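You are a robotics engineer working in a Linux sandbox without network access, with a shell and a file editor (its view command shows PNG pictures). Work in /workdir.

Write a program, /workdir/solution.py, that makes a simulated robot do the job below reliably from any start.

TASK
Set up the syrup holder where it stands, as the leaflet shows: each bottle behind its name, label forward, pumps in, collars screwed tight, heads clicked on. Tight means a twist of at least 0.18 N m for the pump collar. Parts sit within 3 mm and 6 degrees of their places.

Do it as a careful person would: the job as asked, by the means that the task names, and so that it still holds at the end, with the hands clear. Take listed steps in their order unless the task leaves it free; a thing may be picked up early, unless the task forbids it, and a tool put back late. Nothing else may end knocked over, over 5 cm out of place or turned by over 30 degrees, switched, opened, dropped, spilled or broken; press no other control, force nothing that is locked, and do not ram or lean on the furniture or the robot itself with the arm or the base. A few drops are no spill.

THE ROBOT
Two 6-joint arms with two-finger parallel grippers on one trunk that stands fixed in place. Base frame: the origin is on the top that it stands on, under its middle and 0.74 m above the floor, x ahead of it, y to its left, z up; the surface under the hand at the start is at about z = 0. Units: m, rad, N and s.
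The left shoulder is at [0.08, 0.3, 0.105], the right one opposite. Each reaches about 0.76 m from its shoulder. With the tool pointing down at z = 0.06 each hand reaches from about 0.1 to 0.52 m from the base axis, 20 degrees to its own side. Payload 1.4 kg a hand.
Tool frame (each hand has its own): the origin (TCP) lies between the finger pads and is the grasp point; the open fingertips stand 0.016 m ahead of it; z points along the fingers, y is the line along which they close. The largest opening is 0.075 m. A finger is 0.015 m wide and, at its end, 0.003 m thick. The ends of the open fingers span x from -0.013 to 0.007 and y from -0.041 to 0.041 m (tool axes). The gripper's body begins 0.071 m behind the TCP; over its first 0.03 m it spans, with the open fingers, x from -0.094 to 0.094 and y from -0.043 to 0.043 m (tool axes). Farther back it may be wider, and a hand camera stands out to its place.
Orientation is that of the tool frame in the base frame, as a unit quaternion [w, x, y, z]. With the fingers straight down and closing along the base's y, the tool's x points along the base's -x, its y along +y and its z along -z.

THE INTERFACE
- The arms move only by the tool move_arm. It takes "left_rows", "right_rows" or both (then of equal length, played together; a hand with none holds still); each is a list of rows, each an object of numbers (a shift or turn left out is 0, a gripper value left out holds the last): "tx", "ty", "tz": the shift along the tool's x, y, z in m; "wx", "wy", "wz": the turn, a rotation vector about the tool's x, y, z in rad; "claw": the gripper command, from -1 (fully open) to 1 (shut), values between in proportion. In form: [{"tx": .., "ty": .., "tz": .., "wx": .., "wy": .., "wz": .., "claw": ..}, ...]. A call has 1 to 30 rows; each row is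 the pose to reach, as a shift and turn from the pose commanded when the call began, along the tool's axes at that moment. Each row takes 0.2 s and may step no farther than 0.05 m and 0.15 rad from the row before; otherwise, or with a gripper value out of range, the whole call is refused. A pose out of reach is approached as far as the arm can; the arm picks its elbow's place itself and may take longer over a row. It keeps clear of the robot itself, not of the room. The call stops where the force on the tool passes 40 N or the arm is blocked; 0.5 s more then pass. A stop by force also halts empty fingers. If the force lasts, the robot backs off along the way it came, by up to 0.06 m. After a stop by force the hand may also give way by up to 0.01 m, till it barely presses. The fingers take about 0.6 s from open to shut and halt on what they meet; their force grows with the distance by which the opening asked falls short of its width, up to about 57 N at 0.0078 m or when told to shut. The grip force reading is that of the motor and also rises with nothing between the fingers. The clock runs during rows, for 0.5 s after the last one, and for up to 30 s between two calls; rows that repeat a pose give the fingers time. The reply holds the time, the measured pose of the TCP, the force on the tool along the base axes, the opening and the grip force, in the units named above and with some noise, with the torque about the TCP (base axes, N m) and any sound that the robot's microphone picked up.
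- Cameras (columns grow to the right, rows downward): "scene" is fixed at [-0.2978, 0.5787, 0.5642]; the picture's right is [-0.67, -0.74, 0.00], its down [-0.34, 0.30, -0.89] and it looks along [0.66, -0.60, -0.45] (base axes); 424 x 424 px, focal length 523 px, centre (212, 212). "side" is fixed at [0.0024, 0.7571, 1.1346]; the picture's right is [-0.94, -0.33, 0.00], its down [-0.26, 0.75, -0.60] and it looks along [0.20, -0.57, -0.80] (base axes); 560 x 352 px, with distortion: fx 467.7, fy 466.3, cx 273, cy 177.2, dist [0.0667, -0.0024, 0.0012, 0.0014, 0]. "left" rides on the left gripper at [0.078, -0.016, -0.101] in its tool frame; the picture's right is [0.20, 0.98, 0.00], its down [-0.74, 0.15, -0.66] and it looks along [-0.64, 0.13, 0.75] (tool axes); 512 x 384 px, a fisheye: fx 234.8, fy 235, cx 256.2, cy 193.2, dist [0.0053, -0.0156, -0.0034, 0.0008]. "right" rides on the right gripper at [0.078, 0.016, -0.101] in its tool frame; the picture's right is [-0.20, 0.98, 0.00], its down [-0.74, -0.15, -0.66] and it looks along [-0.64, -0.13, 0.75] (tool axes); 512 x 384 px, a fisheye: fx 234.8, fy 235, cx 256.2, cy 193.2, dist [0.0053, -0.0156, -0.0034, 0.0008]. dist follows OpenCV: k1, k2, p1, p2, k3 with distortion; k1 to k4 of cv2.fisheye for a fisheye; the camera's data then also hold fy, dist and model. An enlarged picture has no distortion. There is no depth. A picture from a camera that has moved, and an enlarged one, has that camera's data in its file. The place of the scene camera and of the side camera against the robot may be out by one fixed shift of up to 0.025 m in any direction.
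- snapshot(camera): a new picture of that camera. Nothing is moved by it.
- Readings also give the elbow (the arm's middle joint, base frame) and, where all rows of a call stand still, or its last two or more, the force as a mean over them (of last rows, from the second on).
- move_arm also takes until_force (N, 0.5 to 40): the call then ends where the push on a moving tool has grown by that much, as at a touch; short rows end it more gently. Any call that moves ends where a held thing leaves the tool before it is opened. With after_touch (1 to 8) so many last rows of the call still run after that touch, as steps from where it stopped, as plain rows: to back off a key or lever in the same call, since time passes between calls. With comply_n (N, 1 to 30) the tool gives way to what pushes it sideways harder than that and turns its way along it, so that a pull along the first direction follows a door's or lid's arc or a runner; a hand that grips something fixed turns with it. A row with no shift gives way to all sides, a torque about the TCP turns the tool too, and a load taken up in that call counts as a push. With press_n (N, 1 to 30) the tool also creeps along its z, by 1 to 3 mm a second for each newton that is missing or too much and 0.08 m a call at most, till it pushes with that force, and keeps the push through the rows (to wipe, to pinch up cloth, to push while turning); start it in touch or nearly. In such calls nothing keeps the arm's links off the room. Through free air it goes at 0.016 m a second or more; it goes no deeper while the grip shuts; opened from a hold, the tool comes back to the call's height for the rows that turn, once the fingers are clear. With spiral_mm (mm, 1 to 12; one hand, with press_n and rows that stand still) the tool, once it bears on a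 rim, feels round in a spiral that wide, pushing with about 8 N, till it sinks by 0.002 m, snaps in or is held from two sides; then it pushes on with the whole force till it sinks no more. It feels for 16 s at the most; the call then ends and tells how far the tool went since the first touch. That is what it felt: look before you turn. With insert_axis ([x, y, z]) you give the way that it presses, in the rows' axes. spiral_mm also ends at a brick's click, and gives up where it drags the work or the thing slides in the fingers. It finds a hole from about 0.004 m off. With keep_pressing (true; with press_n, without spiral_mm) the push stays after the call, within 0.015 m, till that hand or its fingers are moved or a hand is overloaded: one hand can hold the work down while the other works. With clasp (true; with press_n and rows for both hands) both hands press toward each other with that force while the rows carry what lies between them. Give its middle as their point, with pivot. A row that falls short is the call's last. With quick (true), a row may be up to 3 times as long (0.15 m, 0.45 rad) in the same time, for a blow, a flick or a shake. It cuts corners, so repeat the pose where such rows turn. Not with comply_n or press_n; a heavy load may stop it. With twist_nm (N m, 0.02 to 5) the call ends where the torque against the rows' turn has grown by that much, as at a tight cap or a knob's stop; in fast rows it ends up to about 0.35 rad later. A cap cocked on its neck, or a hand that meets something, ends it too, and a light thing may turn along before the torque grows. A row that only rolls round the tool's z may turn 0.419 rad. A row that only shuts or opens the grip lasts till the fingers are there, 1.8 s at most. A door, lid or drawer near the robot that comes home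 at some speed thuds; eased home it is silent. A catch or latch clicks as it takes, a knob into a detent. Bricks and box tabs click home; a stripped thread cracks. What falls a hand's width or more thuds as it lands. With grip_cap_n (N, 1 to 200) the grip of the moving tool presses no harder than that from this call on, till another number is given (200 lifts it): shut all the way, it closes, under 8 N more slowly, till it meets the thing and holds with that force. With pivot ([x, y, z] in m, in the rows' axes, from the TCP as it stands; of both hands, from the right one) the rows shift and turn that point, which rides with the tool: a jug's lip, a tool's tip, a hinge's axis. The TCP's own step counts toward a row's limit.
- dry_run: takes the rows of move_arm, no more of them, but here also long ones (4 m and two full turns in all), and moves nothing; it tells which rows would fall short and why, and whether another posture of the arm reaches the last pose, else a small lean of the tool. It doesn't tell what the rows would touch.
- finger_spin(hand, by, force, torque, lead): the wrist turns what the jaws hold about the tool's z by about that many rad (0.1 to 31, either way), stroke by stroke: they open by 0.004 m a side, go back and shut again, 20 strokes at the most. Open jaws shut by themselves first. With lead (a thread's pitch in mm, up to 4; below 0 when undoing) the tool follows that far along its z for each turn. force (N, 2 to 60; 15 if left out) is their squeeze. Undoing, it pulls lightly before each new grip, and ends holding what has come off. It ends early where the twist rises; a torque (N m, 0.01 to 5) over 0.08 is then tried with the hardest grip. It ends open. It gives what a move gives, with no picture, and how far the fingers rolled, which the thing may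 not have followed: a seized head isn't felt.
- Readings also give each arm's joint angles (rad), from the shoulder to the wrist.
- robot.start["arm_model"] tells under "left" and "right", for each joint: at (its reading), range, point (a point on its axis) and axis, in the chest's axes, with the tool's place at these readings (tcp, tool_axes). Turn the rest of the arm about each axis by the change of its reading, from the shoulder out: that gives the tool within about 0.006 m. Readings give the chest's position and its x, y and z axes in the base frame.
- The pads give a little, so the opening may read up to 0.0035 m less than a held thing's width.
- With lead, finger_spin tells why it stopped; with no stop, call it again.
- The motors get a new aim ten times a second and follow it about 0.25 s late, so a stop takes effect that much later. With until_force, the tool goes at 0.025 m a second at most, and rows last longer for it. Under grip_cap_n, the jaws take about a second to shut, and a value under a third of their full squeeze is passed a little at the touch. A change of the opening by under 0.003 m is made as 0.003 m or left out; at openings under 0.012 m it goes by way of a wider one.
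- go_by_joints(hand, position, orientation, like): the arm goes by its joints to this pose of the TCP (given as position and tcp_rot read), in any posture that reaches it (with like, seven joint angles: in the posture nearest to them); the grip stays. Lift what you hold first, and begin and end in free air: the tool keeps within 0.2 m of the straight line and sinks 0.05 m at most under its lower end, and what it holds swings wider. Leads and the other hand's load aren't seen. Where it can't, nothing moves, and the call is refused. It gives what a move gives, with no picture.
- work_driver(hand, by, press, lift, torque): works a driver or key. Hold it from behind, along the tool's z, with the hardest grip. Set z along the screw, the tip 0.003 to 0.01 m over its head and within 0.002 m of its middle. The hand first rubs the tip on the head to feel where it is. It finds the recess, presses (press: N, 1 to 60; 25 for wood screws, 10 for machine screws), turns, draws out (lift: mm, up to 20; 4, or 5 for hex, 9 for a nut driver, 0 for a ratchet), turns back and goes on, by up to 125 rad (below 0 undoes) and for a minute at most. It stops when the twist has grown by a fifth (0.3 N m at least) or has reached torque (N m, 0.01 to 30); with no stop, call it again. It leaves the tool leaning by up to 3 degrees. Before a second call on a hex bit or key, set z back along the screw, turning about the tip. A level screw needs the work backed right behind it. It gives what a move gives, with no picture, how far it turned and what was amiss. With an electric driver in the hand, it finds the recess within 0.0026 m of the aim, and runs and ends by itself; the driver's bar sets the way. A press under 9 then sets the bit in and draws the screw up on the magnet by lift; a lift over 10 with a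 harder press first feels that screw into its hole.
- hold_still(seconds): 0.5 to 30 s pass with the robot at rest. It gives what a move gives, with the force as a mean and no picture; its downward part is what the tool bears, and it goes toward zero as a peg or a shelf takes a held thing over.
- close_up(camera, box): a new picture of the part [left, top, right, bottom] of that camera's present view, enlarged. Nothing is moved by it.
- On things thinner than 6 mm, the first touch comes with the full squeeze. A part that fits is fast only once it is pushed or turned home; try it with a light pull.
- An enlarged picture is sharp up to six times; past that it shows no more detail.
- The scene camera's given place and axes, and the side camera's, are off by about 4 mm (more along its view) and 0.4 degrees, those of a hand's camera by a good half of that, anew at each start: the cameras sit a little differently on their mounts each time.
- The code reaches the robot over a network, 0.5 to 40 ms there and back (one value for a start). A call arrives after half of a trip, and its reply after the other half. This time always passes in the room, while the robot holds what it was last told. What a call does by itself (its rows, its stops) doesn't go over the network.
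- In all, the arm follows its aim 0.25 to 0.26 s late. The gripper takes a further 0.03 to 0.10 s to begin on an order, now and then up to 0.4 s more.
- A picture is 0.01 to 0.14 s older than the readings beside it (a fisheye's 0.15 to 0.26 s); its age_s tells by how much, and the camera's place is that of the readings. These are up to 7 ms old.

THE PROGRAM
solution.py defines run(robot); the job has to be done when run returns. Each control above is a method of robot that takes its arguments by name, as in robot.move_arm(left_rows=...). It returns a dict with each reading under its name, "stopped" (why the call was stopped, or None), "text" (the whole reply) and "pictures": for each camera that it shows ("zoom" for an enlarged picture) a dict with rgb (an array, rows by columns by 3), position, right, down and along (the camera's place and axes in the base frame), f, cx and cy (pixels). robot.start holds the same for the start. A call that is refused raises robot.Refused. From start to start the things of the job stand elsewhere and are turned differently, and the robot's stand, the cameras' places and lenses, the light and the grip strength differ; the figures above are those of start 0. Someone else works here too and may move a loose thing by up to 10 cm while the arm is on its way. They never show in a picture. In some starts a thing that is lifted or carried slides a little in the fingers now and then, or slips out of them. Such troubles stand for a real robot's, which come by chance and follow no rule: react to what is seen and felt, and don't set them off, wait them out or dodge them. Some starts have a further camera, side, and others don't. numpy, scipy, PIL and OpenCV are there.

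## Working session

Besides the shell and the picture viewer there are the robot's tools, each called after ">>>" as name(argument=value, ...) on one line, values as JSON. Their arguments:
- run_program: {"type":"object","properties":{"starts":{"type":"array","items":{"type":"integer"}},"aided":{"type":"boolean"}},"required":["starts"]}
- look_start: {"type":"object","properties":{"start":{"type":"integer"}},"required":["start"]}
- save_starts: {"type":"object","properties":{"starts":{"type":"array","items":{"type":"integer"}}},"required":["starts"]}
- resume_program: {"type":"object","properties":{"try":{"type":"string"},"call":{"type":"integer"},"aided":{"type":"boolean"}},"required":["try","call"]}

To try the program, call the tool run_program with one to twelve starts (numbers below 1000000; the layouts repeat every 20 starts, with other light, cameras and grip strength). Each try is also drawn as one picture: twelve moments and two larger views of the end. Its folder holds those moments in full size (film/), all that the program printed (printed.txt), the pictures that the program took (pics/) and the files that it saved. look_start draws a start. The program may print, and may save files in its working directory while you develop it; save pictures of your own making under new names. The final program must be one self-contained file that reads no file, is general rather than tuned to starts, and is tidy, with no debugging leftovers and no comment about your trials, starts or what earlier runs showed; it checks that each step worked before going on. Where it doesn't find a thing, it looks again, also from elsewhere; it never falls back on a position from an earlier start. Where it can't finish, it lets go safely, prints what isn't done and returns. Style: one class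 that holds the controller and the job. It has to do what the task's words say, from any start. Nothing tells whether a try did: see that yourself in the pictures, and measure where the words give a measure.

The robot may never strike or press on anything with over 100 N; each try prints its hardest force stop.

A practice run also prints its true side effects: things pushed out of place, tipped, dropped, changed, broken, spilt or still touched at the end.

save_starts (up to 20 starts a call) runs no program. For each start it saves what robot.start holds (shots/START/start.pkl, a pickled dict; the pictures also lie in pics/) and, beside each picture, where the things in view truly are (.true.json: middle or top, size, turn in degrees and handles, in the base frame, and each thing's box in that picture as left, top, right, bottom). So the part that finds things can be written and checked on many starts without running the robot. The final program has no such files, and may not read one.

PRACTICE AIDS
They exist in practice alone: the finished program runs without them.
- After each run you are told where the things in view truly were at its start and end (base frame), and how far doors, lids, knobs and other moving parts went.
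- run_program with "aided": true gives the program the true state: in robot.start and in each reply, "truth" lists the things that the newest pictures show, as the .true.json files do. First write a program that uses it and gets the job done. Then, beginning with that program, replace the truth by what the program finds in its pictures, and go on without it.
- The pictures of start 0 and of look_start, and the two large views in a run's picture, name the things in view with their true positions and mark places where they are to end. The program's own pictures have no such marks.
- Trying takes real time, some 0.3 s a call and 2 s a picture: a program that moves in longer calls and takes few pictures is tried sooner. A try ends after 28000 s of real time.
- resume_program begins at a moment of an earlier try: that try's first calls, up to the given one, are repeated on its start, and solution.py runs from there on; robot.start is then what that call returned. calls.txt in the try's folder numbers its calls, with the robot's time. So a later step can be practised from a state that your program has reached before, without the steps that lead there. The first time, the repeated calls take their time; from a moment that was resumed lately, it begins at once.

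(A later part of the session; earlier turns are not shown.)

>>> run_program(starts=[254,249,242,245,248,243,246,240], aided=true)

```text
start 254: the program ran to its end; ended at 999 s after 696 calls; force stops 0; side effects: none; picture: runs/042_start254/film.png
truly, at the start (base frame, m): vanilla syrup bottle middle [0.42, 0.102, 0.073], turned -90.0 degrees; syrup pump middle [0.425, -0.062, 0.094], turned -90.0 degrees; caramel syrup bottle middle [0.402, -0.004, 0.073], turned 168.0 degrees; syrup pump middle [0.425, -0.127, 0.094], turned -90.0 degrees; mint syrup bottle middle [0.42, 0.19, 0.073], turned -90.0 degrees; syrup pump middle [0.425, -0.192, 0.094], turned -90.0 degrees; pump collar middle [0.205, 0.171, 0.017], turned -24.0 degrees; pump head middle [0.217, -0.171, 0.019], turned 87.0 degrees; pump collar middle [0.291, 0.185, 0.017], turned 90.0 degrees; pump head middle [0.282, -0.186, 0.019], turned 0.0 degrees; pump collar middle [0.353, 0.185, 0.017], turned 90.0 degrees; pump head middle [0.344, -0.186, 0.019], turned 0.0 degrees; syrup leaflet middle [0.561, -0.495, 0.133], turned -94.0 degrees; small drying board middle [0.335, 0.0, 0.067], turned -90.0 degrees; syrup holder middle [0.265, 0.0, 0.025], turned -90.0 degrees; yellow bar cloth middle [0.321, 0.699, 0.023], its own corners [[0.331, 0.802, 0.012], [0.331, 0.694, 0.005], [0.335, 0.575, 0.038], [0.234, 0.734, 0.005]], 33% lying open
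truly, at the end (base frame, m): vanilla syrup bottle middle [0.265, 0.075, 0.081], turned -93.0 degrees; syrup pump middle [0.264, -0.075, 0.106], turned -83.0 degrees; caramel syrup bottle middle [0.265, 0.0, 0.081], turned -87.0 degrees; syrup pump middle [0.265, 0.0, 0.106], turned -58.0 degrees; mint syrup bottle middle [0.265, -0.075, 0.081], turned -93.0 degrees; syrup pump middle [0.265, 0.075, 0.106], turned -105.0 degrees; pump collar middle [0.265, -0.075, 0.143], turned 34.0 degrees; pump head middle [0.25, -0.001, 0.186], turned -89.0 degrees; pump collar middle [0.265, 0.0, 0.143], turned 113.0 degrees; pump head middle [0.249, 0.075, 0.186], turned -90.0 degrees; pump collar middle [0.265, 0.075, 0.143], turned 75.0 degrees; pump head middle [0.249, -0.075, 0.186], turned -91.0 degrees; syrup leaflet middle [0.561, -0.495, 0.133], turned -94.0 degrees; small drying board middle [0.335, 0.0, 0.067], turned -90.0 degrees; syrup holder middle [0.265, 0.0, 0.025], turned -90.0 degrees; yellow bar cloth middle [0.321, 0.699, 0.023], its own corners [[0.331, 0.802, 0.012], [0.331, 0.694, 0.005], [0.335, 0.575, 0.038], [0.234, 0.734, 0.005]], 33% lying open
end calls 696 min 26 536:spout -19.7 588:spout 87.5 632:spout -20.2 657:spout 10.2

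start 249: the program ran to its end; ended at 1148 s after 829 calls; force stops 0; side effects: none; picture: runs/042_start249/film.png
truly, at the start (base frame, m): vanilla syrup bottle middle [0.37, 0.152, 0.073], turned -90.0 degrees; syrup pump middle [0.375, -0.012, 0.094], turned -90.0 degrees; caramel syrup bottle middle [0.37, 0.064, 0.073], turned -90.0 degrees; syrup pump middle [0.375, -0.077, 0.094], turned -90.0 degrees; mint syrup bottle middle [0.381, 0.245, 0.073], turned 115.0 degrees; syrup pump middle [0.375, -0.142, 0.094], turned -90.0 degrees; pump collar middle [0.173, 0.235, 0.017], turned 90.0 degrees; pump head middle [0.162, -0.109, 0.019], turned 175.0 degrees; pump collar middle [0.241, 0.235, 0.017], turned 90.0 degrees; pump head middle [0.232, -0.136, 0.019], turned 0.0 degrees; pump collar middle [0.303, 0.235, 0.017], turned 90.0 degrees; pump head middle [0.315, -0.118, 0.019], turned 178.0 degrees; syrup leaflet middle [0.519, -0.426, 0.133], turned -91.0 degrees; syrup holder middle [0.215, 0.05, 0.025], turned -90.0 degrees; small drying board middle [0.285, 0.05, 0.067], turned -90.0 degrees; teal t-shirt middle [0.256, -0.687, 0.037], its own corners (two of the hem, then the upper outer ends) [[0.24, -0.705, 0.005], [0.249, -0.654, 0.006], [0.22, -0.599, 0.005], [0.306, -0.732, 0.005]], the middle of its top edge [0.253, -0.659, 0.068], 18% lying open
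truly, at the end (base frame, m): vanilla syrup bottle middle [0.215, 0.125, 0.081], turned -93.0 degrees; syrup pump middle [0.215, 0.05, 0.106], turned -98.0 degrees; caramel syrup bottle middle [0.215, 0.05, 0.081], turned -87.0 degrees; syrup pump middle [0.216, -0.025, 0.106], turned -82.0 degrees; mint syrup bottle middle [0.215, -0.025, 0.081], turned -87.0 degrees; syrup pump middle [0.215, 0.126, 0.106], turned -95.0 degrees; pump collar middle [0.215, 0.125, 0.143], turned -83.0 degrees; pump head middle [0.2, 0.049, 0.186], turned -88.0 degrees; pump collar middle [0.215, -0.025, 0.143], turned 126.0 degrees; pump head middle [0.199, 0.126, 0.186], turned -91.0 degrees; pump collar middle [0.215, 0.05, 0.143], turned 95.0 degrees; pump head middle [0.2, -0.025, 0.187], turned -89.0 degrees; syrup leaflet middle [0.519, -0.426, 0.133], turned -91.0 degrees; syrup holder middle [0.215, 0.05, 0.025], turned -90.0 degrees; small drying board middle [0.285, 0.05, 0.067], turned -90.0 degrees; teal t-shirt middle [0.256, -0.687, 0.037], its own corners (two of the hem, then the upper outer ends) [[0.24, -0.705, 0.005], [0.249, -0.654, 0.006], [0.22, -0.599, 0.005], [0.306, -0.732, 0.005]], the middle of its top edge [0.253, -0.659, 0.068], 18% lying open
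end calls 829 min 30 615:spout -40.2 662:spout 110.5 676:spout 44.5 752:spout 50.4 766:spout 22.0 790:spout 4.3

start 242: the program ran to its end; ended at 1062 s after 811 calls; force stops 0; side effects: none; picture: runs/042_start242/film.png
truly, at the start (base frame, m): vanilla syrup bottle middle [0.42, 0.102, 0.073], turned -90.0 degrees; syrup pump middle [0.425, -0.062, 0.094], turned -90.0 degrees; caramel syrup bottle middle [0.42, 0.014, 0.073], turned -90.0 degrees; syrup pump middle [0.425, -0.127, 0.094], turned -90.0 degrees; mint syrup bottle middle [0.42, 0.19, 0.073], turned -90.0 degrees; syrup pump middle [0.425, -0.192, 0.094], turned -90.0 degrees; pump collar middle [0.223, 0.185, 0.017], turned 90.0 degrees; pump head middle [0.202, -0.175, 0.019], turned 0.0 degrees; pump collar middle [0.291, 0.185, 0.017], turned 90.0 degrees; pump head middle [0.273, -0.16, 0.019], turned 115.0 degrees; pump collar middle [0.353, 0.185, 0.017], turned 90.0 degrees; pump head middle [0.344, -0.186, 0.019], turned 0.0 degrees; syrup leaflet middle [0.601, -0.436, 0.133], turned -91.0 degrees; small drying board middle [0.335, 0.0, 0.067], turned -90.0 degrees; syrup holder middle [0.265, 0.0, 0.025], turned -90.0 degrees; yellow bar cloth middle [0.321, 0.699, 0.023], its own corners [[0.331, 0.802, 0.012], [0.331, 0.694, 0.005], [0.335, 0.575, 0.038], [0.234, 0.734, 0.005]], 33% lying open
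truly, at the end (base frame, m): vanilla syrup bottle middle [0.265, 0.075, 0.081], turned -92.0 degrees; syrup pump middle [0.266, -0.075, 0.106], turned -79.0 degrees; caramel syrup bottle middle [0.265, 0.0, 0.081], turned -87.0 degrees; syrup pump middle [0.265, 0.0, 0.106], turned -74.0 degrees; mint syrup bottle middle [0.265, -0.075, 0.081], turned -93.0 degrees; syrup pump middle [0.266, 0.074, 0.106], turned -82.0 degrees; pump collar middle [0.265, -0.075, 0.143], turned 142.0 degrees; pump head middle [0.25, 0.074, 0.186], turned -90.0 degrees; pump collar middle [0.265, 0.0, 0.143], turned 95.0 degrees; pump head middle [0.25, -0.001, 0.186], turned -88.0 degrees; pump collar middle [0.265, 0.075, 0.143], turned 84.0 degrees; pump head middle [0.25, -0.074, 0.186], turned -93.0 degrees; syrup leaflet middle [0.601, -0.436, 0.133], turned -91.0 degrees; small drying board middle [0.335, 0.0, 0.067], turned -90.0 degrees; syrup holder middle [0.265, 0.0, 0.025], turned -90.0 degrees; yellow bar cloth middle [0.321, 0.699, 0.023], its own corners [[0.331, 0.802, 0.012], [0.331, 0.694, 0.005], [0.335, 0.575, 0.038], [0.234, 0.734, 0.005]], 33% lying open
end calls 811 min 30 68:the mint slipped out. 737:spout 73.6

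start 245: the program ran to its end; ended at 972 s after 678 calls; force stops 0; side effects: none; picture: runs/042_start245/film.png
truly, at the start (base frame, m): vanilla syrup bottle middle [0.4, 0.106, 0.073], turned -177.0 degrees; syrup pump middle [0.425, -0.062, 0.094], turned -90.0 degrees; caramel syrup bottle middle [0.42, 0.014, 0.073], turned -90.0 degrees; syrup pump middle [0.425, -0.127, 0.094], turned -90.0 degrees; mint syrup bottle middle [0.42, 0.19, 0.073], turned -90.0 degrees; syrup pump middle [0.425, -0.192, 0.094], turned -90.0 degrees; pump collar middle [0.223, 0.185, 0.017], turned 90.0 degrees; pump head middle [0.194, -0.161, 0.019], turned -82.0 degrees; pump collar middle [0.291, 0.185, 0.017], turned 90.0 degrees; pump head middle [0.282, -0.186, 0.019], turned 0.0 degrees; pump collar middle [0.353, 0.185, 0.017], turned 90.0 degrees; pump head middle [0.361, -0.166, 0.019], turned 18.0 degrees; syrup leaflet middle [0.546, -0.459, 0.133], turned -90.0 degrees; small drying board middle [0.335, 0.0, 0.067], turned -90.0 degrees; syrup holder middle [0.265, 0.0, 0.025], turned -90.0 degrees; yellow bar cloth middle [0.321, 0.699, 0.023], its own corners [[0.331, 0.802, 0.012], [0.331, 0.694, 0.005], [0.335, 0.575, 0.038], [0.234, 0.734, 0.005]], 33% lying open
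truly, at the end (base frame, m): vanilla syrup bottle middle [0.265, 0.075, 0.081], turned -93.0 degrees; syrup pump middle [0.265, -0.074, 0.106], turned -91.0 degrees; caramel syrup bottle middle [0.265, 0.0, 0.081], turned -93.0 degrees; syrup pump middle [0.266, 0.0, 0.106], turned -95.0 degrees; mint syrup bottle middle [0.265, -0.075, 0.081], turned -93.0 degrees; syrup pump middle [0.265, 0.074, 0.106], turned -51.0 degrees; pump collar middle [0.265, -0.075, 0.143], turned 138.0 degrees; pump head middle [0.25, 0.074, 0.186], turned -90.0 degrees; pump collar middle [0.265, 0.0, 0.143], turned 85.0 degrees; pump head middle [0.251, 0.0, 0.186], turned -91.0 degrees; pump collar middle [0.265, 0.075, 0.143], turned 68.0 degrees; pump head middle [0.25, -0.074, 0.186], turned -90.0 degrees; syrup leaflet middle [0.546, -0.459, 0.133], turned -90.0 degrees; syrup holder middle [0.265, 0.0, 0.025], turned -90.0 degrees; small drying board middle [0.335, 0.0, 0.067], turned -90.0 degrees; yellow bar cloth middle [0.321, 0.699, 0.023], its own corners [[0.331, 0.802, 0.012], [0.331, 0.694, 0.005], [0.335, 0.575, 0.038], [0.234, 0.734, 0.005]], 33% lying open
end calls 678 min 26 565:spout -78.9 638:spout -58.3

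start 248: the program ran to its end; ended at 1079 s after 750 calls; force stops 0; side effects: none; picture: runs/042_start248/film.png
truly, at the start (base frame, m): vanilla syrup bottle middle [0.427, 0.111, 0.073], turned -139.0 degrees; syrup pump middle [0.425, -0.062, 0.094], turned -90.0 degrees; caramel syrup bottle middle [0.406, 0.016, 0.073], turned 110.0 degrees; syrup pump middle [0.425, -0.127, 0.094], turned -90.0 degrees; mint syrup bottle middle [0.42, 0.19, 0.073], turned -90.0 degrees; syrup pump middle [0.425, -0.192, 0.094], turned -90.0 degrees; pump collar middle [0.21, 0.18, 0.017], turned -26.0 degrees; pump head middle [0.22, -0.186, 0.019], turned 0.0 degrees; pump collar middle [0.291, 0.185, 0.017], turned 90.0 degrees; pump head middle [0.275, -0.173, 0.019], turned -174.0 degrees; pump collar middle [0.353, 0.185, 0.017], turned 90.0 degrees; pump head middle [0.344, -0.186, 0.019], turned 0.0 degrees; syrup leaflet middle [0.589, -0.463, 0.133], turned -94.0 degrees; small drying board middle [0.335, 0.0, 0.067], turned -90.0 degrees; syrup holder middle [0.265, 0.0, 0.025], turned -90.0 degrees; yellow bar cloth middle [0.321, 0.699, 0.023], its own corners [[0.331, 0.802, 0.012], [0.331, 0.694, 0.005], [0.335, 0.575, 0.038], [0.234, 0.734, 0.005]], 33% lying open
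truly, at the end (base frame, m): vanilla syrup bottle middle [0.266, 0.075, 0.081], turned -92.0 degrees; syrup pump middle [0.266, -0.075, 0.106], turned -101.0 degrees; caramel syrup bottle middle [0.265, 0.0, 0.081], turned -87.0 degrees; syrup pump middle [0.265, 0.0, 0.106], turned -99.0 degrees; mint syrup bottle middle [0.266, -0.075, 0.081], turned -90.0 degrees; syrup pump middle [0.266, 0.074, 0.106], turned -86.0 degrees; pump collar middle [0.266, -0.075, 0.143], turned 24.0 degrees; pump head middle [0.25, 0.074, 0.186], turned -90.0 degrees; pump collar middle [0.265, 0.0, 0.143], turned 112.0 degrees; pump head middle [0.249, 0.0, 0.186], turned -89.0 degrees; pump collar middle [0.266, 0.075, 0.143], turned 72.0 degrees; pump head middle [0.25, -0.075, 0.186], turned -91.0 degrees; syrup leaflet middle [0.589, -0.463, 0.133], turned -94.0 degrees; small drying board middle [0.335, 0.0, 0.067], turned -90.0 degrees; syrup holder middle [0.265, 0.0, 0.025], turned -90.0 degrees; yellow bar cloth middle [0.321, 0.699, 0.023], its own corners [[0.331, 0.802, 0.012], [0.331, 0.694, 0.005], [0.335, 0.575, 0.038], [0.234, 0.734, 0.005]], 33% lying open
end calls 750 min 28 638:spout 82.1 697:spout 4.1 711:spout 3.1

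start 243: the program ran to its end; ended at 996 s after 696 calls; force stops 0; side effects: none; picture: runs/042_start243/film.png
truly, at the start (base frame, m): vanilla syrup bottle middle [0.42, 0.102, 0.073], turned -90.0 degrees; syrup pump middle [0.425, -0.062, 0.094], turned -90.0 degrees; caramel syrup bottle middle [0.437, 0.007, 0.073], turned -69.0 degrees; syrup pump middle [0.425, -0.127, 0.094], turned -90.0 degrees; mint syrup bottle middle [0.438, 0.21, 0.073], turned -99.0 degrees; syrup pump middle [0.425, -0.192, 0.094], turned -90.0 degrees; pump collar middle [0.223, 0.185, 0.017], turned 90.0 degrees; pump head middle [0.22, -0.186, 0.019], turned 0.0 degrees; pump collar middle [0.291, 0.185, 0.017], turned 90.0 degrees; pump head middle [0.282, -0.186, 0.019], turned 0.0 degrees; pump collar middle [0.353, 0.185, 0.017], turned 90.0 degrees; pump head middle [0.344, -0.186, 0.019], turned 0.0 degrees; syrup leaflet middle [0.566, -0.487, 0.133], turned -95.0 degrees; small drying board middle [0.335, 0.0, 0.067], turned -90.0 degrees; syrup holder middle [0.265, 0.0, 0.025], turned -90.0 degrees; yellow bar cloth middle [0.321, 0.699, 0.023], its own corners [[0.331, 0.802, 0.012], [0.331, 0.694, 0.005], [0.335, 0.575, 0.038], [0.234, 0.734, 0.005]], 33% lying open
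truly, at the end (base frame, m): vanilla syrup bottle middle [0.265, 0.075, 0.081], turned -93.0 degrees; syrup pump middle [0.265, -0.075, 0.106], turned -90.0 degrees; caramel syrup bottle middle [0.265, 0.0, 0.081], turned -93.0 degrees; syrup pump middle [0.265, 0.0, 0.106], turned -81.0 degrees; mint syrup bottle middle [0.266, -0.074, 0.081], turned -91.0 degrees; syrup pump middle [0.265, 0.075, 0.106], turned -70.0 degrees; pump collar middle [0.266, -0.074, 0.143], turned 142.0 degrees; pump head middle [0.25, 0.076, 0.186], turned -91.0 degrees; pump collar middle [0.265, 0.0, 0.143], turned 39.0 degrees; pump head middle [0.249, 0.0, 0.186], turned -90.0 degrees; pump collar middle [0.265, 0.075, 0.143], turned 70.0 degrees; pump head middle [0.25, -0.074, 0.185], turned -91.0 degrees; syrup leaflet middle [0.566, -0.487, 0.133], turned -95.0 degrees; syrup holder middle [0.265, 0.0, 0.025], turned -90.0 degrees; small drying board middle [0.335, 0.0, 0.067], turned -90.0 degrees; yellow bar cloth middle [0.321, 0.699, 0.023], its own corners [[0.331, 0.802, 0.012], [0.331, 0.694, 0.005], [0.335, 0.575, 0.038], [0.234, 0.734, 0.005]], 33% lying open
end calls 696 min 25 556:spout -20.4 600:spout -39.9 656:spout 2.7

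start 246: the program ran to its end; ended at 1053 s after 758 calls; force stops 0; side effects: none; picture: runs/042_start246/film.png
truly, at the start (base frame, m): vanilla syrup bottle middle [0.42, 0.102, 0.073], turned -90.0 degrees; syrup pump middle [0.425, -0.062, 0.094], turned -90.0 degrees; caramel syrup bottle middle [0.401, 0.015, 0.073], turned 139.0 degrees; syrup pump middle [0.425, -0.127, 0.094], turned -90.0 degrees; mint syrup bottle middle [0.42, 0.19, 0.073], turned -90.0 degrees; syrup pump middle [0.425, -0.192, 0.094], turned -90.0 degrees; pump collar middle [0.223, 0.185, 0.017], turned 90.0 degrees; pump head middle [0.22, -0.186, 0.019], turned 0.0 degrees; pump collar middle [0.291, 0.185, 0.017], turned 90.0 degrees; pump head middle [0.282, -0.186, 0.019], turned 0.0 degrees; pump collar middle [0.353, 0.185, 0.017], turned 90.0 degrees; pump head middle [0.351, -0.168, 0.019], turned -25.0 degrees; syrup leaflet middle [0.581, -0.456, 0.133], turned -90.0 degrees; small drying board middle [0.335, 0.0, 0.067], turned -90.0 degrees; syrup holder middle [0.265, 0.0, 0.025], turned -90.0 degrees; yellow bar cloth middle [0.321, 0.699, 0.023], its own corners [[0.331, 0.802, 0.012], [0.331, 0.694, 0.005], [0.335, 0.575, 0.038], [0.234, 0.734, 0.005]], 33% lying open
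truly, at the end (base frame, m): vanilla syrup bottle middle [0.266, 0.075, 0.081], turned -92.0 degrees; syrup pump middle [0.266, -0.076, 0.106], turned -90.0 degrees; caramel syrup bottle middle [0.265, 0.0, 0.081], turned -92.0 degrees; syrup pump middle [0.266, -0.001, 0.106], turned -104.0 degrees; mint syrup bottle middle [0.265, -0.075, 0.081], turned -92.0 degrees; syrup pump middle [0.266, 0.076, 0.106], turned -72.0 degrees; pump collar middle [0.265, -0.075, 0.143], turned 139.0 degrees; pump head middle [0.25, 0.076, 0.186], turned -91.0 degrees; pump collar middle [0.265, 0.0, 0.143], turned 100.0 degrees; pump head middle [0.25, 0.0, 0.186], turned -91.0 degrees; pump collar middle [0.266, 0.075, 0.143], turned 78.0 degrees; pump head middle [0.25, -0.075, 0.186], turned -91.0 degrees; syrup leaflet middle [0.581, -0.456, 0.133], turned -90.0 degrees; syrup holder middle [0.265, 0.0, 0.025], turned -90.0 degrees; small drying board middle [0.335, 0.0, 0.067], turned -90.0 degrees; yellow bar cloth middle [0.321, 0.699, 0.023], its own corners [[0.331, 0.802, 0.012], [0.331, 0.694, 0.005], [0.335, 0.575, 0.038], [0.234, 0.734, 0.005]], 33% lying open
end calls 758 min 28

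start 240: the program ran to its end; ended at 1024 s after 726 calls; force stops 0; side effects: none; picture: runs/042_start240/film.png
truly, at the start (base frame, m): vanilla syrup bottle middle [0.417, 0.21, 0.073], turned 83.0 degrees; syrup pump middle [0.425, 0.038, 0.094], turned -90.0 degrees; caramel syrup bottle middle [0.405, 0.098, 0.073], turned 169.0 degrees; syrup pump middle [0.425, -0.027, 0.094], turned -90.0 degrees; mint syrup bottle middle [0.42, 0.29, 0.073], turned -90.0 degrees; syrup pump middle [0.425, -0.092, 0.094], turned -90.0 degrees; pump collar middle [0.223, 0.285, 0.017], turned 90.0 degrees; pump head middle [0.211, -0.079, 0.019], turned -134.0 degrees; pump collar middle [0.291, 0.285, 0.017], turned 90.0 degrees; pump head middle [0.282, -0.086, 0.019], turned 0.0 degrees; pump collar middle [0.353, 0.285, 0.017], turned 90.0 degrees; pump head middle [0.344, -0.086, 0.019], turned 0.0 degrees; syrup leaflet middle [0.586, -0.38, 0.133], turned -94.0 degrees; small drying board middle [0.335, 0.1, 0.067], turned -90.0 degrees; syrup holder middle [0.265, 0.1, 0.025], turned -90.0 degrees; teal t-shirt middle [0.306, -0.637, 0.037], its own corners (two of the hem, then the upper outer ends) [[0.29, -0.655, 0.005], [0.299, -0.604, 0.006], [0.27, -0.549, 0.005], [0.356, -0.682, 0.005]], the middle of its top edge [0.303, -0.609, 0.068], 18% lying open
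truly, at the end (base frame, m): vanilla syrup bottle middle [0.265, 0.175, 0.081], turned -92.0 degrees; syrup pump middle [0.266, 0.174, 0.106], turned -20.0 degrees; caramel syrup bottle middle [0.265, 0.1, 0.081], turned -93.0 degrees; syrup pump middle [0.266, 0.099, 0.106], turned -64.0 degrees; mint syrup bottle middle [0.265, 0.025, 0.081], turned -93.0 degrees; syrup pump middle [0.266, 0.025, 0.106], turned -103.0 degrees; pump collar middle [0.265, 0.175, 0.143], turned 119.0 degrees; pump head middle [0.25, 0.175, 0.186], turned -92.0 degrees; pump collar middle [0.265, 0.025, 0.143], turned 71.0 degrees; pump head middle [0.25, 0.1, 0.186], turned -92.0 degrees; pump collar middle [0.265, 0.1, 0.143], turned 73.0 degrees; pump head middle [0.25, 0.025, 0.187], turned -91.0 degrees; syrup holder middle [0.265, 0.1, 0.025], turned -90.0 degrees; small drying board middle [0.335, 0.1, 0.067], turned -90.0 degrees; syrup leaflet middle [0.586, -0.38, 0.133], turned -94.0 degrees; teal t-shirt middle [0.306, -0.637, 0.037], its own corners (two of the hem, then the upper outer ends) [[0.29, -0.655, 0.005], [0.299, -0.604, 0.006], [0.27, -0.549, 0.005], [0.356, -0.682, 0.005]], the middle of its top edge [0.303, -0.609, 0.068], 18% lying open
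end calls 726 min 26 64:the mint slipped out. 686:spout -50.1
```

```bash
cd /workdir/dev; cat rig.py | sed -n 1,120p; for d in ../runs/042_*; do echo $d; grep -c "snap" $d/trace.txt; done; ls ../runs/042_start249
```

```text
"""Dev harness: logs every call, keeps pictures for offline replay."""
import sys, pickle, time, copy, os, traceback
sys.path.insert(0,'/workdir/dev')
import numpy as np
np.set_printoptions(precision=4,suppress=True,linewidth=190)
import syrup
from syrup import *
class Tap:
    def __init__(s,robot):
        s._r=robot; s.start=robot.start; s.Refused=robot.Refused; s.log=[]; s.n=0; s.t0=time.time(); s.busy=0; s.truth=robot.start.get('truth')
    def __getattr__(s,name):
        if name.startswith('_'): raise AttributeError(name)
        def call(**k):
            t=time.time(); r=getattr(s._r,name)(**k); s.n+=1; s.busy+=time.time()-t
            s.log.append((name,k,{a:({c:{x:y for x,y in p.items() if x!='rgb'} for c,p in b.items()} if a=='pictures' else b) for a,b in r.items()}))
            if 'truth' in r: s.truth=r['truth']
            extra=[l for l in r['text'].split('\n') if l.strip() and not l.startswith(('t:','left_','right_','chest','left joints','right joints','truth','taken','head pan')) and 'times; it' not in l and 'stops so far' not in l]
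            if extra or r['stopped']: print('   !',s.n,name,r['stopped'],extra)
            return r
        return call
    def save(s):
        pickle.dump(({a:b for a,b in s.start.items()},s.log),open('log.pkl','wb')); print('calls',s.n,'real time %.0f, in calls %.0f'%(time.time()-s.t0,s.busy))
class Replay:
    class Refused(Exception): pass
    def __init__(s,run):
        import glob, cv2
        s.start,s.log=pickle.load(open(run+'/log.pkl','rb')); s.n=0; s.truth=s.start.get('truth')
        s.files=sorted((f for f in glob.glob(run+'/pics/*.png') if not os.path.basename(f).startswith('000')),key=lambda f:int(os.path.basename(f).split('_')[0]))
        s.k=len(s.files)-sum(len(l[2]['pictures']) for l in s.log); s.files=s.files[s.k:]; s.k=0
    def __getattr__(s,name):
        if name.startswith('_'): raise AttributeError(name)
        def call(**k):
            nm,_,r=s.log[s.n]; s.n+=1
            assert nm==name,(s.n,nm,name)
            r=dict(r); r['pictures']={c:dict(p) for c,p in r['pictures'].items()}
            for p in r['pictures'].values():
                p['rgb']=cv2.imread(s.files[s.k])[:,:,::-1].copy(); s.k+=1
            if 'truth' in r: s.truth=r['truth']
            return r
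        return call
def rgb(view,gain=1.3): return np.clip(255*((np.exp(view.image)-20).clip(0)/255*gain)**0.75,0,255).astype(np.uint8)
def shown(view,sc=1.5):
    im=cv2.resize(rgb(view),None,fx=sc,fy=sc,interpolation=cv2.INTER_CUBIC)
    for f,mm in getattr(view,'fits',[]):
        for u,m in zip(f,mm):
            cv2.circle(im,tuple(np.int32(((u+.5)*sc-.5)*8)),7,(0,255,0) if m else (255,0,0),-1,cv2.LINE_AA,3)
    return im
def tile(ims,cols,out='/workdir/pics/m.png'):
    h=max(i.shape[0] for i in ims);w=max(i.shape[1] for i in ims);rows=-(-len(ims)//cols)
    W=np.zeros((rows*h,cols*w,3),np.uint8)
    for i,im in enumerate(ims): W[i//cols*h:i//cols*h+im.shape[0],i%cols*w:i%cols*w+im.shape[1]]=im
    cv2.imwrite(out,W[:,:,::-1])
def fmt(T): return '(%.1f %.1f %.1f | %.1f %.1f %.1f)'%(*T[:3,3]/MM,np.degrees(np.arcsin(T[0,2])),np.degrees(np.arcsin(T[1,2])),np.degrees(np.arctan2(T[1,0],T[0,0])))
def true_things(truth_list):
    out=[]
    for t in truth_list:
        n=t['name']
        if 'centre' not in t or 'yaw' not in t: continue
        c=np.array(t['centre']); yaw=(t['yaw']+90)*DEG
        if 'bottle' in n: out.append((n.split()[0],frame(c-.065*Z,yaw*Z)))
        elif 'collar' in n: out.append(('collar',frame(c-.009*Z)))
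        elif 'pump head' in n: out.append(('head',frame(c-.011*Z,yaw*Z)@frame((.0155,0,0))))
        elif n=='syrup pump': out.append(('pump',frame(c+.04*Z)))
        elif 'holder' in n: out.append(('holder',frame(c-.017*Z,yaw*Z)))
        elif 'drying board' in n: out.append(('board',frame((c[0],c[1],.008),yaw*Z)))
    return out
def errors(s,truth,kinds=None):
    """estimate minus truth, relative to the holder"""
    T=true_things(truth); H=[p for n,p in T if n=='holder']
    if not H: return 'no holder in truth'
    out=[]
    for t in s.things:
        c=[p for n,p in T if n==t.name]
        if not c or t is s.holder or (kinds and t.kind not in kinds): continue
        w=H[0]@inverse(s.holder.world)@t.world; p=min(c,key=lambda p:np.linalg.norm(p[:3,3]-w[:3,3])); d=between(p,w)
        out.append('%s%s(%.0f %.0f%s)'%(t.name[:3],'LOST' if t.lost else '',d[0]/MM,d[1]/MM,'' if t.kind in('collar','pump') else ' %.0f°'%(d[5]/DEG)))
    return ' '.join(out)
class Dev(SyrupStation):
    loud=False; keep=False; focus=()
    def move(s,arm,*a,**k):
        r=s.robot
        if isinstance(r,Replay):
            while True:
                kw=r.log[r.n][1]; rep=r.move_arm()
                if 'play' in kw: arm.play=kw['play']
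                s.note(rep)
                if 'play' in kw: return not rep['stopped']
        w0=arm.world; ok=super().move(arm,*a,**k); r.log[-1][1]['play']=arm.play
        if s.loud:
            d=between(np.array(a[0][-1]),arm.world); m=between(w0,np.array(a[0][-1])); h=arm.hand
            print('  move',r.n,h[0],'by',(m[:3]/MM).round(1),'%.0f°'%(np.linalg.norm(m[3:])/DEG),'off',(d[:3]/MM).round(1),(d[3:]/DEG).round(1),'F',np.round(s.reply[h+'_contact_force']),'w %.1f'%(arm.width/MM))
        return ok
    def fit(s,view,*a,**k):
        view.found=None; g=super().fit(view,*a,**k)
        if view.found is not None: view.fits=getattr(view,'fits',[])+[(view.found.at,view.matched&g)]
        return g
    def look(s,arm,target=None,radius=.06):
        t=time.time(); v=super().look(arm,target,radius)
        if s.loud: print('  look',s.robot.n,arm.hand[0],'W' if target is None else 'Z','ok' if v.good else 'BAD',' '.join('%s %d:%.2f'%(x.name[:3],x.seen,x.match) for x in s.things if x.seen>=15 and (x in s.focus or x.match<.45)),*['held'+fmt(a.held.world) for a in s.arms.values() if a.held])
        if s.keep:
            import cv2; cv2.imwrite('v%03d.jpg'%s.robot.n,shown(v,1.3)[:,:,::-1])
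        return v
def picfile(run,n):
    """picture taken by call n (1-based) of a logged run"""
    r=Replay(run); return r.files[sum(len(l[2]['pictures']) for l in r.log[:n-1])]

def dump(s,name):
    d={k:v for k,v in vars(s).items() if k not in ('robot','work','take')}; d['base']=getattr(s,'base',42)+s.robot.n; pickle.dump(d,open(name,'wb')); print('dumped',name,'at call',d['base'])
def undump(robot,path,cls=None):
    s=(cls or Dev).__new__(cls or Dev); vars(s).update(pickle.load(open(path,'rb'))); s.robot=robot
    for t in s.things:
        t.shape={'bottle':LABELLED_BOTTLE if t.kind=='bottle' and len(t.shape.edges)>len(BOTTLE.edges) else BOTTLE,'pump':PUMP,'collar':COLLAR,'head':HEAD,'holder':HOLDER}.get(t.kind,t.shape)
    return s
def tru(s,*names):
    return '; '.join('%s %s yaw %s tilt %s'%(t['name'][:12],t['centre'],t['yaw'],t['tilt']) for t in s.robot.truth if any(n in t['name'] for n in names))
../runs/042_start240
3
../runs/042_start242
3
../runs/042_start243
3
../runs/042_start245
3
../runs/042_start246
3
../runs/042_start248
3
../runs/042_start249
3
../runs/042_start254
3
calls.txt
end.pkl
film
film.png
log.pkl
pics
printed.txt
s000.pkl
s054.pkl
s119.pkl
s152.pkl
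s182.pkl
s215.pkl
s249.pkl
s288.pkl
s350.pkl
s415.pkl
s448.pkl
s506.pkl
s536.pkl
s586.pkl
s615.pkl
s629.pkl
s662.pkl
s689.pkl
s752.pkl
s779.pkl
s814.pkl
solution.py
trace.txt
```

```bash
cd /workdir/dev; for d in ../runs/042_*; do echo $d; grep -h "^   !" $d/trace.txt | cut -c1-170 | sed 's/^ *! [0-9]* //' | sed 's/[0-9.]\+/N/g' | sort | uniq -c; done | head -70; grep -n "####\|truth\|spout\|snap" ../runs/042_start249/trace.txt | tail -42 | cut -c1-420
```

```text
../runs/042_start240
      3 move_arm None ['heard: snap']
      1 move_arm stopped in row N (left hand): the held thing left the tool; the commanded pose is now the measured one ['stopped in row N (left hand): the held thing lef
      1 move_arm stopped in row N (left hand): the torque grew by the amount asked; the commanded pose is now the measured one ['stopped in row N (left hand): the torq
      5 move_arm stopped in row N (left hand): the torque grew by the amount asked; the commanded pose is now the measured one ['stopped in row N (left hand): the torque
../runs/042_start242
      3 move_arm None ['heard: snap']
      1 move_arm stopped in row N (left hand): the held thing left the tool; the commanded pose is now the measured one ['stopped in row N (left hand): the held thing lef
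      2 move_arm stopped in row N (left hand): the torque grew by the amount asked; the commanded pose is now the measured one ['stopped in row N (left hand): the torq
      2 move_arm stopped in row N (left hand): the torque grew by the amount asked; the commanded pose is now the measured one ['stopped in row N (left hand): the torque
      2 move_arm stopped in row N (right hand): the torque grew by the amount asked; the commanded pose is now the measured one ['stopped in row N (right hand): the torq
../runs/042_start243
      3 move_arm None ['heard: snap']
      4 move_arm stopped in row N (left hand): the torque grew by the amount asked; the commanded pose is now the measured one ['stopped in row N (left hand): the torque
      2 move_arm stopped in row N (right hand): the torque grew by the amount asked; the commanded pose is now the measured one ['stopped in row N (right hand): the torq
../runs/042_start245
      3 move_arm None ['heard: snap']
      1 move_arm None ['right hand out of reach, approached as far as the arm can: row N (row N: the arm would meet the other arm; short by N m and N rad)']
      1 move_arm stopped in row N (left hand): the torque grew by the amount asked; the commanded pose is now the measured one ['stopped in row N (left hand): the torq
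      3 move_arm stopped in row N (left hand): the torque grew by the amount asked; the commanded pose is now the measured one ['stopped in row N (left hand): the torque
      2 move_arm stopped in row N (right hand): the torque grew by the amount asked; the commanded pose is now the measured one ['stopped in row N (right hand): the torq
../runs/042_start246
      3 move_arm None ['heard: snap']
      2 move_arm stopped in row N (left hand): the torque grew by the amount asked; the commanded pose is now the measured one ['stopped in row N (left hand): the torq
      2 move_arm stopped in row N (left hand): the torque grew by the amount asked; the commanded pose is now the measured one ['stopped in row N (left hand): the torque
      1 move_arm stopped in row N (right hand): the torque grew by the amount asked; the commanded pose is now the measured one ['stopped in row N (right hand): the to
      1 move_arm stopped in row N (right hand): the torque grew by the amount asked; the commanded pose is now the measured one ['stopped in row N (right hand): the torq
../runs/042_start248
      1 move_arm None ["left hand out of reach, approached as far as the arm can: row N (row N: the arm can't take that pose from this posture; short by N m and N 
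      1 move_arm None ["left hand out of reach, approached as far as the arm can: row N (row N: the arm can't take that pose from this posture; short by N m and N r
      3 move_arm None ['heard: snap']
      2 move_arm stopped in row N (left hand): the torque grew by the amount asked; the commanded pose is now the measured one ['stopped in row N (left hand): the torque
      4 move_arm stopped in row N (right hand): the torque grew by the amount asked; the commanded pose is now the measured one ['stopped in row N (right hand): the torq
../runs/042_start249
      3 move_arm None ['heard: snap']
      1 move_arm stopped in row N (left hand): the torque grew by the amount asked; the commanded pose is now the measured one ['stopped in row N (left hand): the torq
      3 move_arm stopped in row N (left hand): the torque grew by the amount asked; the commanded pose is now the measured one ['stopped in row N (left hand): the torque
      1 move_arm stopped in row N (right hand): the torque grew by the amount asked; the commanded pose is now the measured one ['stopped in row N (right hand): the to
      1 move_arm stopped in row N (right hand): the torque grew by the amount asked; the commanded pose is now the measured one ['stopped in row N (right hand): the torq
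../runs/042_start254
      3 move_arm None ['heard: snap']
      1 move_arm stopped in row N (left hand): the torque grew by the amount asked; the commanded pose is now the measured one ['stopped in row N (left hand): the torq
      1 move_arm stopped in row N (left hand): the torque grew by the amount asked; the commanded pose is now the measured one ['stopped in row N (left hand): the torque
      2 move_arm stopped in row N (right hand): the torque grew by the amount asked; the commanded pose is now the measured one ['stopped in row N (right hand): the to
      2 move_arm stopped in row N (right hand): the torque grew by the amount asked; the commanded pose is now the measured one ['stopped in row N (right hand): the torq
421:#### tighten y=-75 call 350 t=390
491:  truth vani 216 124 81 y-90 t0; pump 217 49 106 y-100 t0; cara 216 49 81 y-90 t0; pump 216 -25 106 y-88 t0; mint 215 -25 81 y-93 t0; pump 216 124 106 y-91 t0; coll 173 235 17 y90 t0; head 162 -109 19 y175 t0; coll 215 -25 143 y120 t0; head 232 -136 19 y0 t0; coll 303 235 17 y90 t0; head 315 -118 19 y178 t0; hold 215 50 25 y-90 t0; smal 285 50 67 y-90 t0
494:#### put_collar y=0 call 415 t=508
533:  truth vani 216 124 81 y-90 t0; pump 216 48 106 y-101 t0; cara 216 49 81 y-90 t0; pump 216 -25 106 y-88 t0; mint 215 -25 81 y-93 t0; pump 216 124 106 y-91 t0; coll 173 235 17 y90 t0; head 162 -109 19 y175 t0; coll 215 -25 143 y120 t0; head 232 -136 19 y0 t0; coll 216 49 150 y100 t0; head 315 -118 19 y178 t0; hold 215 50 25 y-90 t0; smal 285 50 67 y-90 t0
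535:#### tighten y=0 call 448 t=546
598:  truth vani 216 124 81 y-90 t0; pump 216 49 106 y-104 t0; cara 215 50 81 y-92 t0; pump 216 -25 106 y-88 t0; mint 215 -25 81 y-93 t0; pump 216 124 106 y-91 t0; coll 173 235 17 y90 t0; head 162 -109 19 y175 t0; coll 215 -25 143 y120 t0; head 232 -136 19 y0 t0; coll 215 50 143 y89 t0; head 315 -118 19 y178 t0; hold 215 50 25 y-90 t0; smal 285 50 67 y-90 t0
601:#### put_collar y=75 call 506 t=651
636:  truth vani 216 124 81 y-90 t0; pump 216 49 106 y-104 t0; cara 215 50 81 y-92 t0; pump 216 -25 106 y-88 t0; mint 215 -25 81 y-93 t0; pump 216 124 106 y-92 t0; coll 216 124 150 y-70 t0; head 162 -109 19 y175 t0; coll 215 -25 143 y120 t0; head 232 -136 19 y0 t0; coll 215 50 143 y89 t0; head 315 -118 19 y178 t0; hold 215 50 25 y-90 t0; smal 285 50 67 y-90 t0
638:#### tighten y=75 call 536 t=690
693:  truth vani 215 125 81 y-92 t0; pump 216 49 106 y-104 t0; cara 215 50 81 y-92 t0; pump 216 -25 106 y-88 t0; mint 215 -25 81 y-93 t0; pump 215 126 106 y-94 t0; coll 215 125 143 y-82 t0; head 162 -109 19 y175 t0; coll 215 -25 143 y120 t0; head 232 -136 19 y0 t0; coll 215 50 143 y89 t0; head 315 -118 19 y178 t0; hold 215 50 25 y-90 t0; smal 285 50 67 y-90 t0
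696:#### put_head y=75 call 586 t=795
722:   ! 609 move_arm None ['heard: snap']
730:  truth vani 215 125 81 y-92 t0; pump 216 49 106 y-104 t0; cara 215 50 81 y-92 t0; pump 216 -25 106 y-88 t0; mint 215 -25 81 y-93 t0; pump 215 126 106 y-94 t0; coll 215 125 143 y-82 t0; head 162 -109 19 y175 t0; coll 215 -25 143 y120 t0; head 203 116 186 y-51 t1; coll 215 50 143 y89 t0; head 315 -118 19 y178 t0; hold 215 50 25 y-90 t0; smal 285 50 67 y-90 t0
732:#### turn_head y=75 call 615 t=845
734:615:spout -40.2
748:  truth vani 215 125 81 y-93 t0; pump 216 49 106 y-104 t0; cara 215 50 81 y-92 t0; pump 216 -25 106 y-88 t0; mint 215 -25 81 y-93 t0; pump 215 126 106 y-95 t0; coll 215 125 143 y-83 t0; head 162 -109 19 y175 t0; coll 215 -25 143 y120 t0; head 200 126 186 y-91 t2; coll 215 50 143 y89 t0; head 315 -118 19 y178 t0; hold 215 50 25 y-90 t0; smal 285 50 67 y-90 t0
749:  truth vani 215 125 81 y-93 t0; pump 216 49 106 y-104 t0; cara 215 50 81 y-92 t0; pump 216 -25 106 y-88 t0; mint 215 -25 81 y-93 t0; pump 215 126 106 y-95 t0; coll 215 125 143 y-83 t0; head 162 -109 19 y175 t0; coll 215 -25 143 y120 t0; head 200 126 186 y-91 t2; coll 215 50 143 y89 t0; head 315 -118 19 y178 t0; hold 215 50 25 y-90 t0; smal 285 50 67 y-90 t0
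751:#### put_head y=0 call 629 t=868
781:   ! 656 move_arm None ['heard: snap']
789:  truth vani 215 125 81 y-93 t0; pump 216 49 106 y-104 t0; cara 215 50 81 y-92 t0; pump 216 -25 106 y-88 t0; mint 215 -25 81 y-93 t0; pump 215 126 106 y-95 t0; coll 215 125 143 y-83 t0; head 222 64 186 y158 t2; coll 215 -25 143 y120 t0; head 200 126 186 y-91 t1; coll 215 50 143 y89 t0; head 315 -118 19 y178 t0; smal 285 50 67 y-90 t0; hold 215 50 25 y-90 t0
791:#### turn_head y=0 call 662 t=922
793:662:spout 110.5
807:  truth vani 215 125 81 y-93 t0; pump 215 50 106 y-98 t0; cara 215 50 81 y-87 t0; pump 216 -25 106 y-88 t0; mint 215 -25 81 y-93 t0; pump 215 126 106 y-95 t0; coll 215 125 143 y-83 t0; head 204 60 186 y-133 t2; coll 215 -25 143 y120 t0; head 200 126 186 y-91 t1; coll 215 50 143 y95 t0; head 315 -118 19 y178 t0; hold 215 50 25 y-90 t0; smal 285 50 67 y-90 t0
808:676:spout 44.5
821:  truth vani 215 125 81 y-93 t0; pump 215 50 106 y-98 t0; cara 215 50 81 y-87 t0; pump 216 -25 106 y-88 t0; mint 215 -25 81 y-93 t0; pump 215 126 106 y-95 t0; coll 215 125 143 y-83 t0; head 200 49 187 y-88 t2; coll 215 -25 143 y120 t0; head 200 126 186 y-91 t1; coll 215 50 143 y95 t0; head 315 -118 19 y178 t0; hold 215 50 25 y-90 t0; smal 285 50 67 y-90 t0
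822:  truth vani 215 125 81 y-93 t0; pump 215 50 106 y-98 t0; cara 215 50 81 y-87 t0; pump 216 -25 106 y-88 t0; mint 215 -25 81 y-93 t0; pump 215 126 106 y-95 t0; coll 215 125 143 y-83 t0; head 200 49 187 y-88 t2; coll 215 -25 143 y120 t0; head 200 126 186 y-91 t1; coll 215 50 143 y95 t0; head 315 -118 19 y178 t0; hold 215 50 25 y-90 t0; smal 285 50 67 y-90 t0
824:#### put_head y=-75 call 689 t=970
890:   ! 746 move_arm None ['heard: snap']
898:  truth vani 215 125 81 y-93 t0; pump 215 50 106 y-98 t0; cara 215 50 81 y-87 t0; pump 216 -25 106 y-88 t0; mint 215 -25 81 y-93 t0; pump 215 126 106 y-95 t0; coll 215 125 143 y-83 t0; head 200 49 186 y-88 t1; coll 215 -25 143 y120 t0; head 199 126 186 y-91 t1; coll 215 50 143 y95 t0; head 206 -13 186 y-141 t1; hold 215 50 25 y-90 t0; smal 285 50 67 y-90 t0
900:#### turn_head y=-75 call 752 t=1051
902:752:spout 50.4
916:  truth vani 215 125 81 y-93 t0; pump 215 50 106 y-98 t0; cara 215 50 81 y-87 t0; pump 216 -25 106 y-82 t0; mint 215 -25 81 y-87 t0; pump 215 126 106 y-95 t0; coll 215 125 143 y-83 t0; head 200 49 186 y-88 t1; coll 215 -25 143 y126 t0; head 199 126 186 y-91 t1; coll 215 50 143 y95 t0; head 201 -19 186 y-111 t1; hold 215 50 25 y-90 t0; smal 285 50 67 y-90 t0
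917:766:spout 22.0
930:  truth vani 215 125 81 y-93 t0; pump 215 50 106 y-98 t0; cara 215 50 81 y-87 t0; pump 216 -25 106 y-82 t0; mint 215 -25 81 y-87 t0; pump 215 126 106 y-95 t0; coll 215 125 143 y-83 t0; head 200 49 186 y-88 t1; coll 215 -25 143 y126 t0; head 199 126 186 y-91 t1; coll 215 50 143 y95 t0; head 200 -24 187 y-92 t3; hold 215 50 25 y-90 t0; smal 285 50 67 y-90 t0
931:  truth vani 215 125 81 y-93 t0; pump 215 50 106 y-98 t0; cara 215 50 81 y-87 t0; pump 216 -25 106 y-82 t0; mint 215 -25 81 y-87 t0; pump 215 126 106 y-95 t0; coll 215 125 143 y-83 t0; head 200 49 186 y-88 t1; coll 215 -25 143 y126 t0; head 199 126 186 y-91 t1; coll 215 50 143 y95 t0; head 200 -24 187 y-92 t3; hold 215 50 25 y-90 t0; smal 285 50 67 y-90 t0
933:#### aim_spouts y=0 call 779 t=1095
946:790:spout 4.3
959:  truth vani 215 125 81 y-93 t0; pump 215 50 106 y-98 t0; cara 215 50 81 y-87 t0; pump 216 -25 106 y-82 t0; mint 215 -25 81 y-87 t0; pump 215 126 106 y-95 t0; coll 215 125 143 y-83 t0; head 200 49 186 y-88 t1; coll 215 -25 143 y126 t0; head 199 126 186 y-91 t1; coll 215 50 143 y95 t0; head 200 -25 187 y-89 t4; smal 285 50 67 y-90 t0; hold 215 50 25 y-90 t0
971:  spouts -0.8 1.3 0.9
972:  truth vani 215 125 81 y-93 t0; pump 215 50 106 y-98 t0; cara 215 50 81 y-87 t0; pump 216 -25 106 y-82 t0; mint 215 -25 81 y-87 t0; pump 215 126 106 y-95 t0; coll 215 125 143 y-83 t0; head 200 49 186 y-88 t1; coll 215 -25 143 y126 t0; head 199 126 186 y-91 t1; coll 215 50 143 y95 t0; head 200 -25 187 y-89 t4; hold 215 50 25 y-90 t0; smal 285 50 67 y-90 t0
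974:#### finish y=0 call 814 t=1135
991:  truth vani 215 125 81 y-93 t0; pump 215 50 106 y-98 t0; cara 215 50 81 y-87 t0; pump 216 -25 106 y-82 t0; mint 215 -25 81 y-87 t0; pump 215 126 106 y-95 t0; coll 215 125 143 y-83 t0; head 200 49 186 y-88 t1; coll 215 -25 143 y126 t0; head 199 126 186 y-91 t1; coll 215 50 143 y95 t0; head 200 -25 187 y-89 t4; hold 215 50 25 y-90 t0; smal 285 50 67 y-90 t0
```

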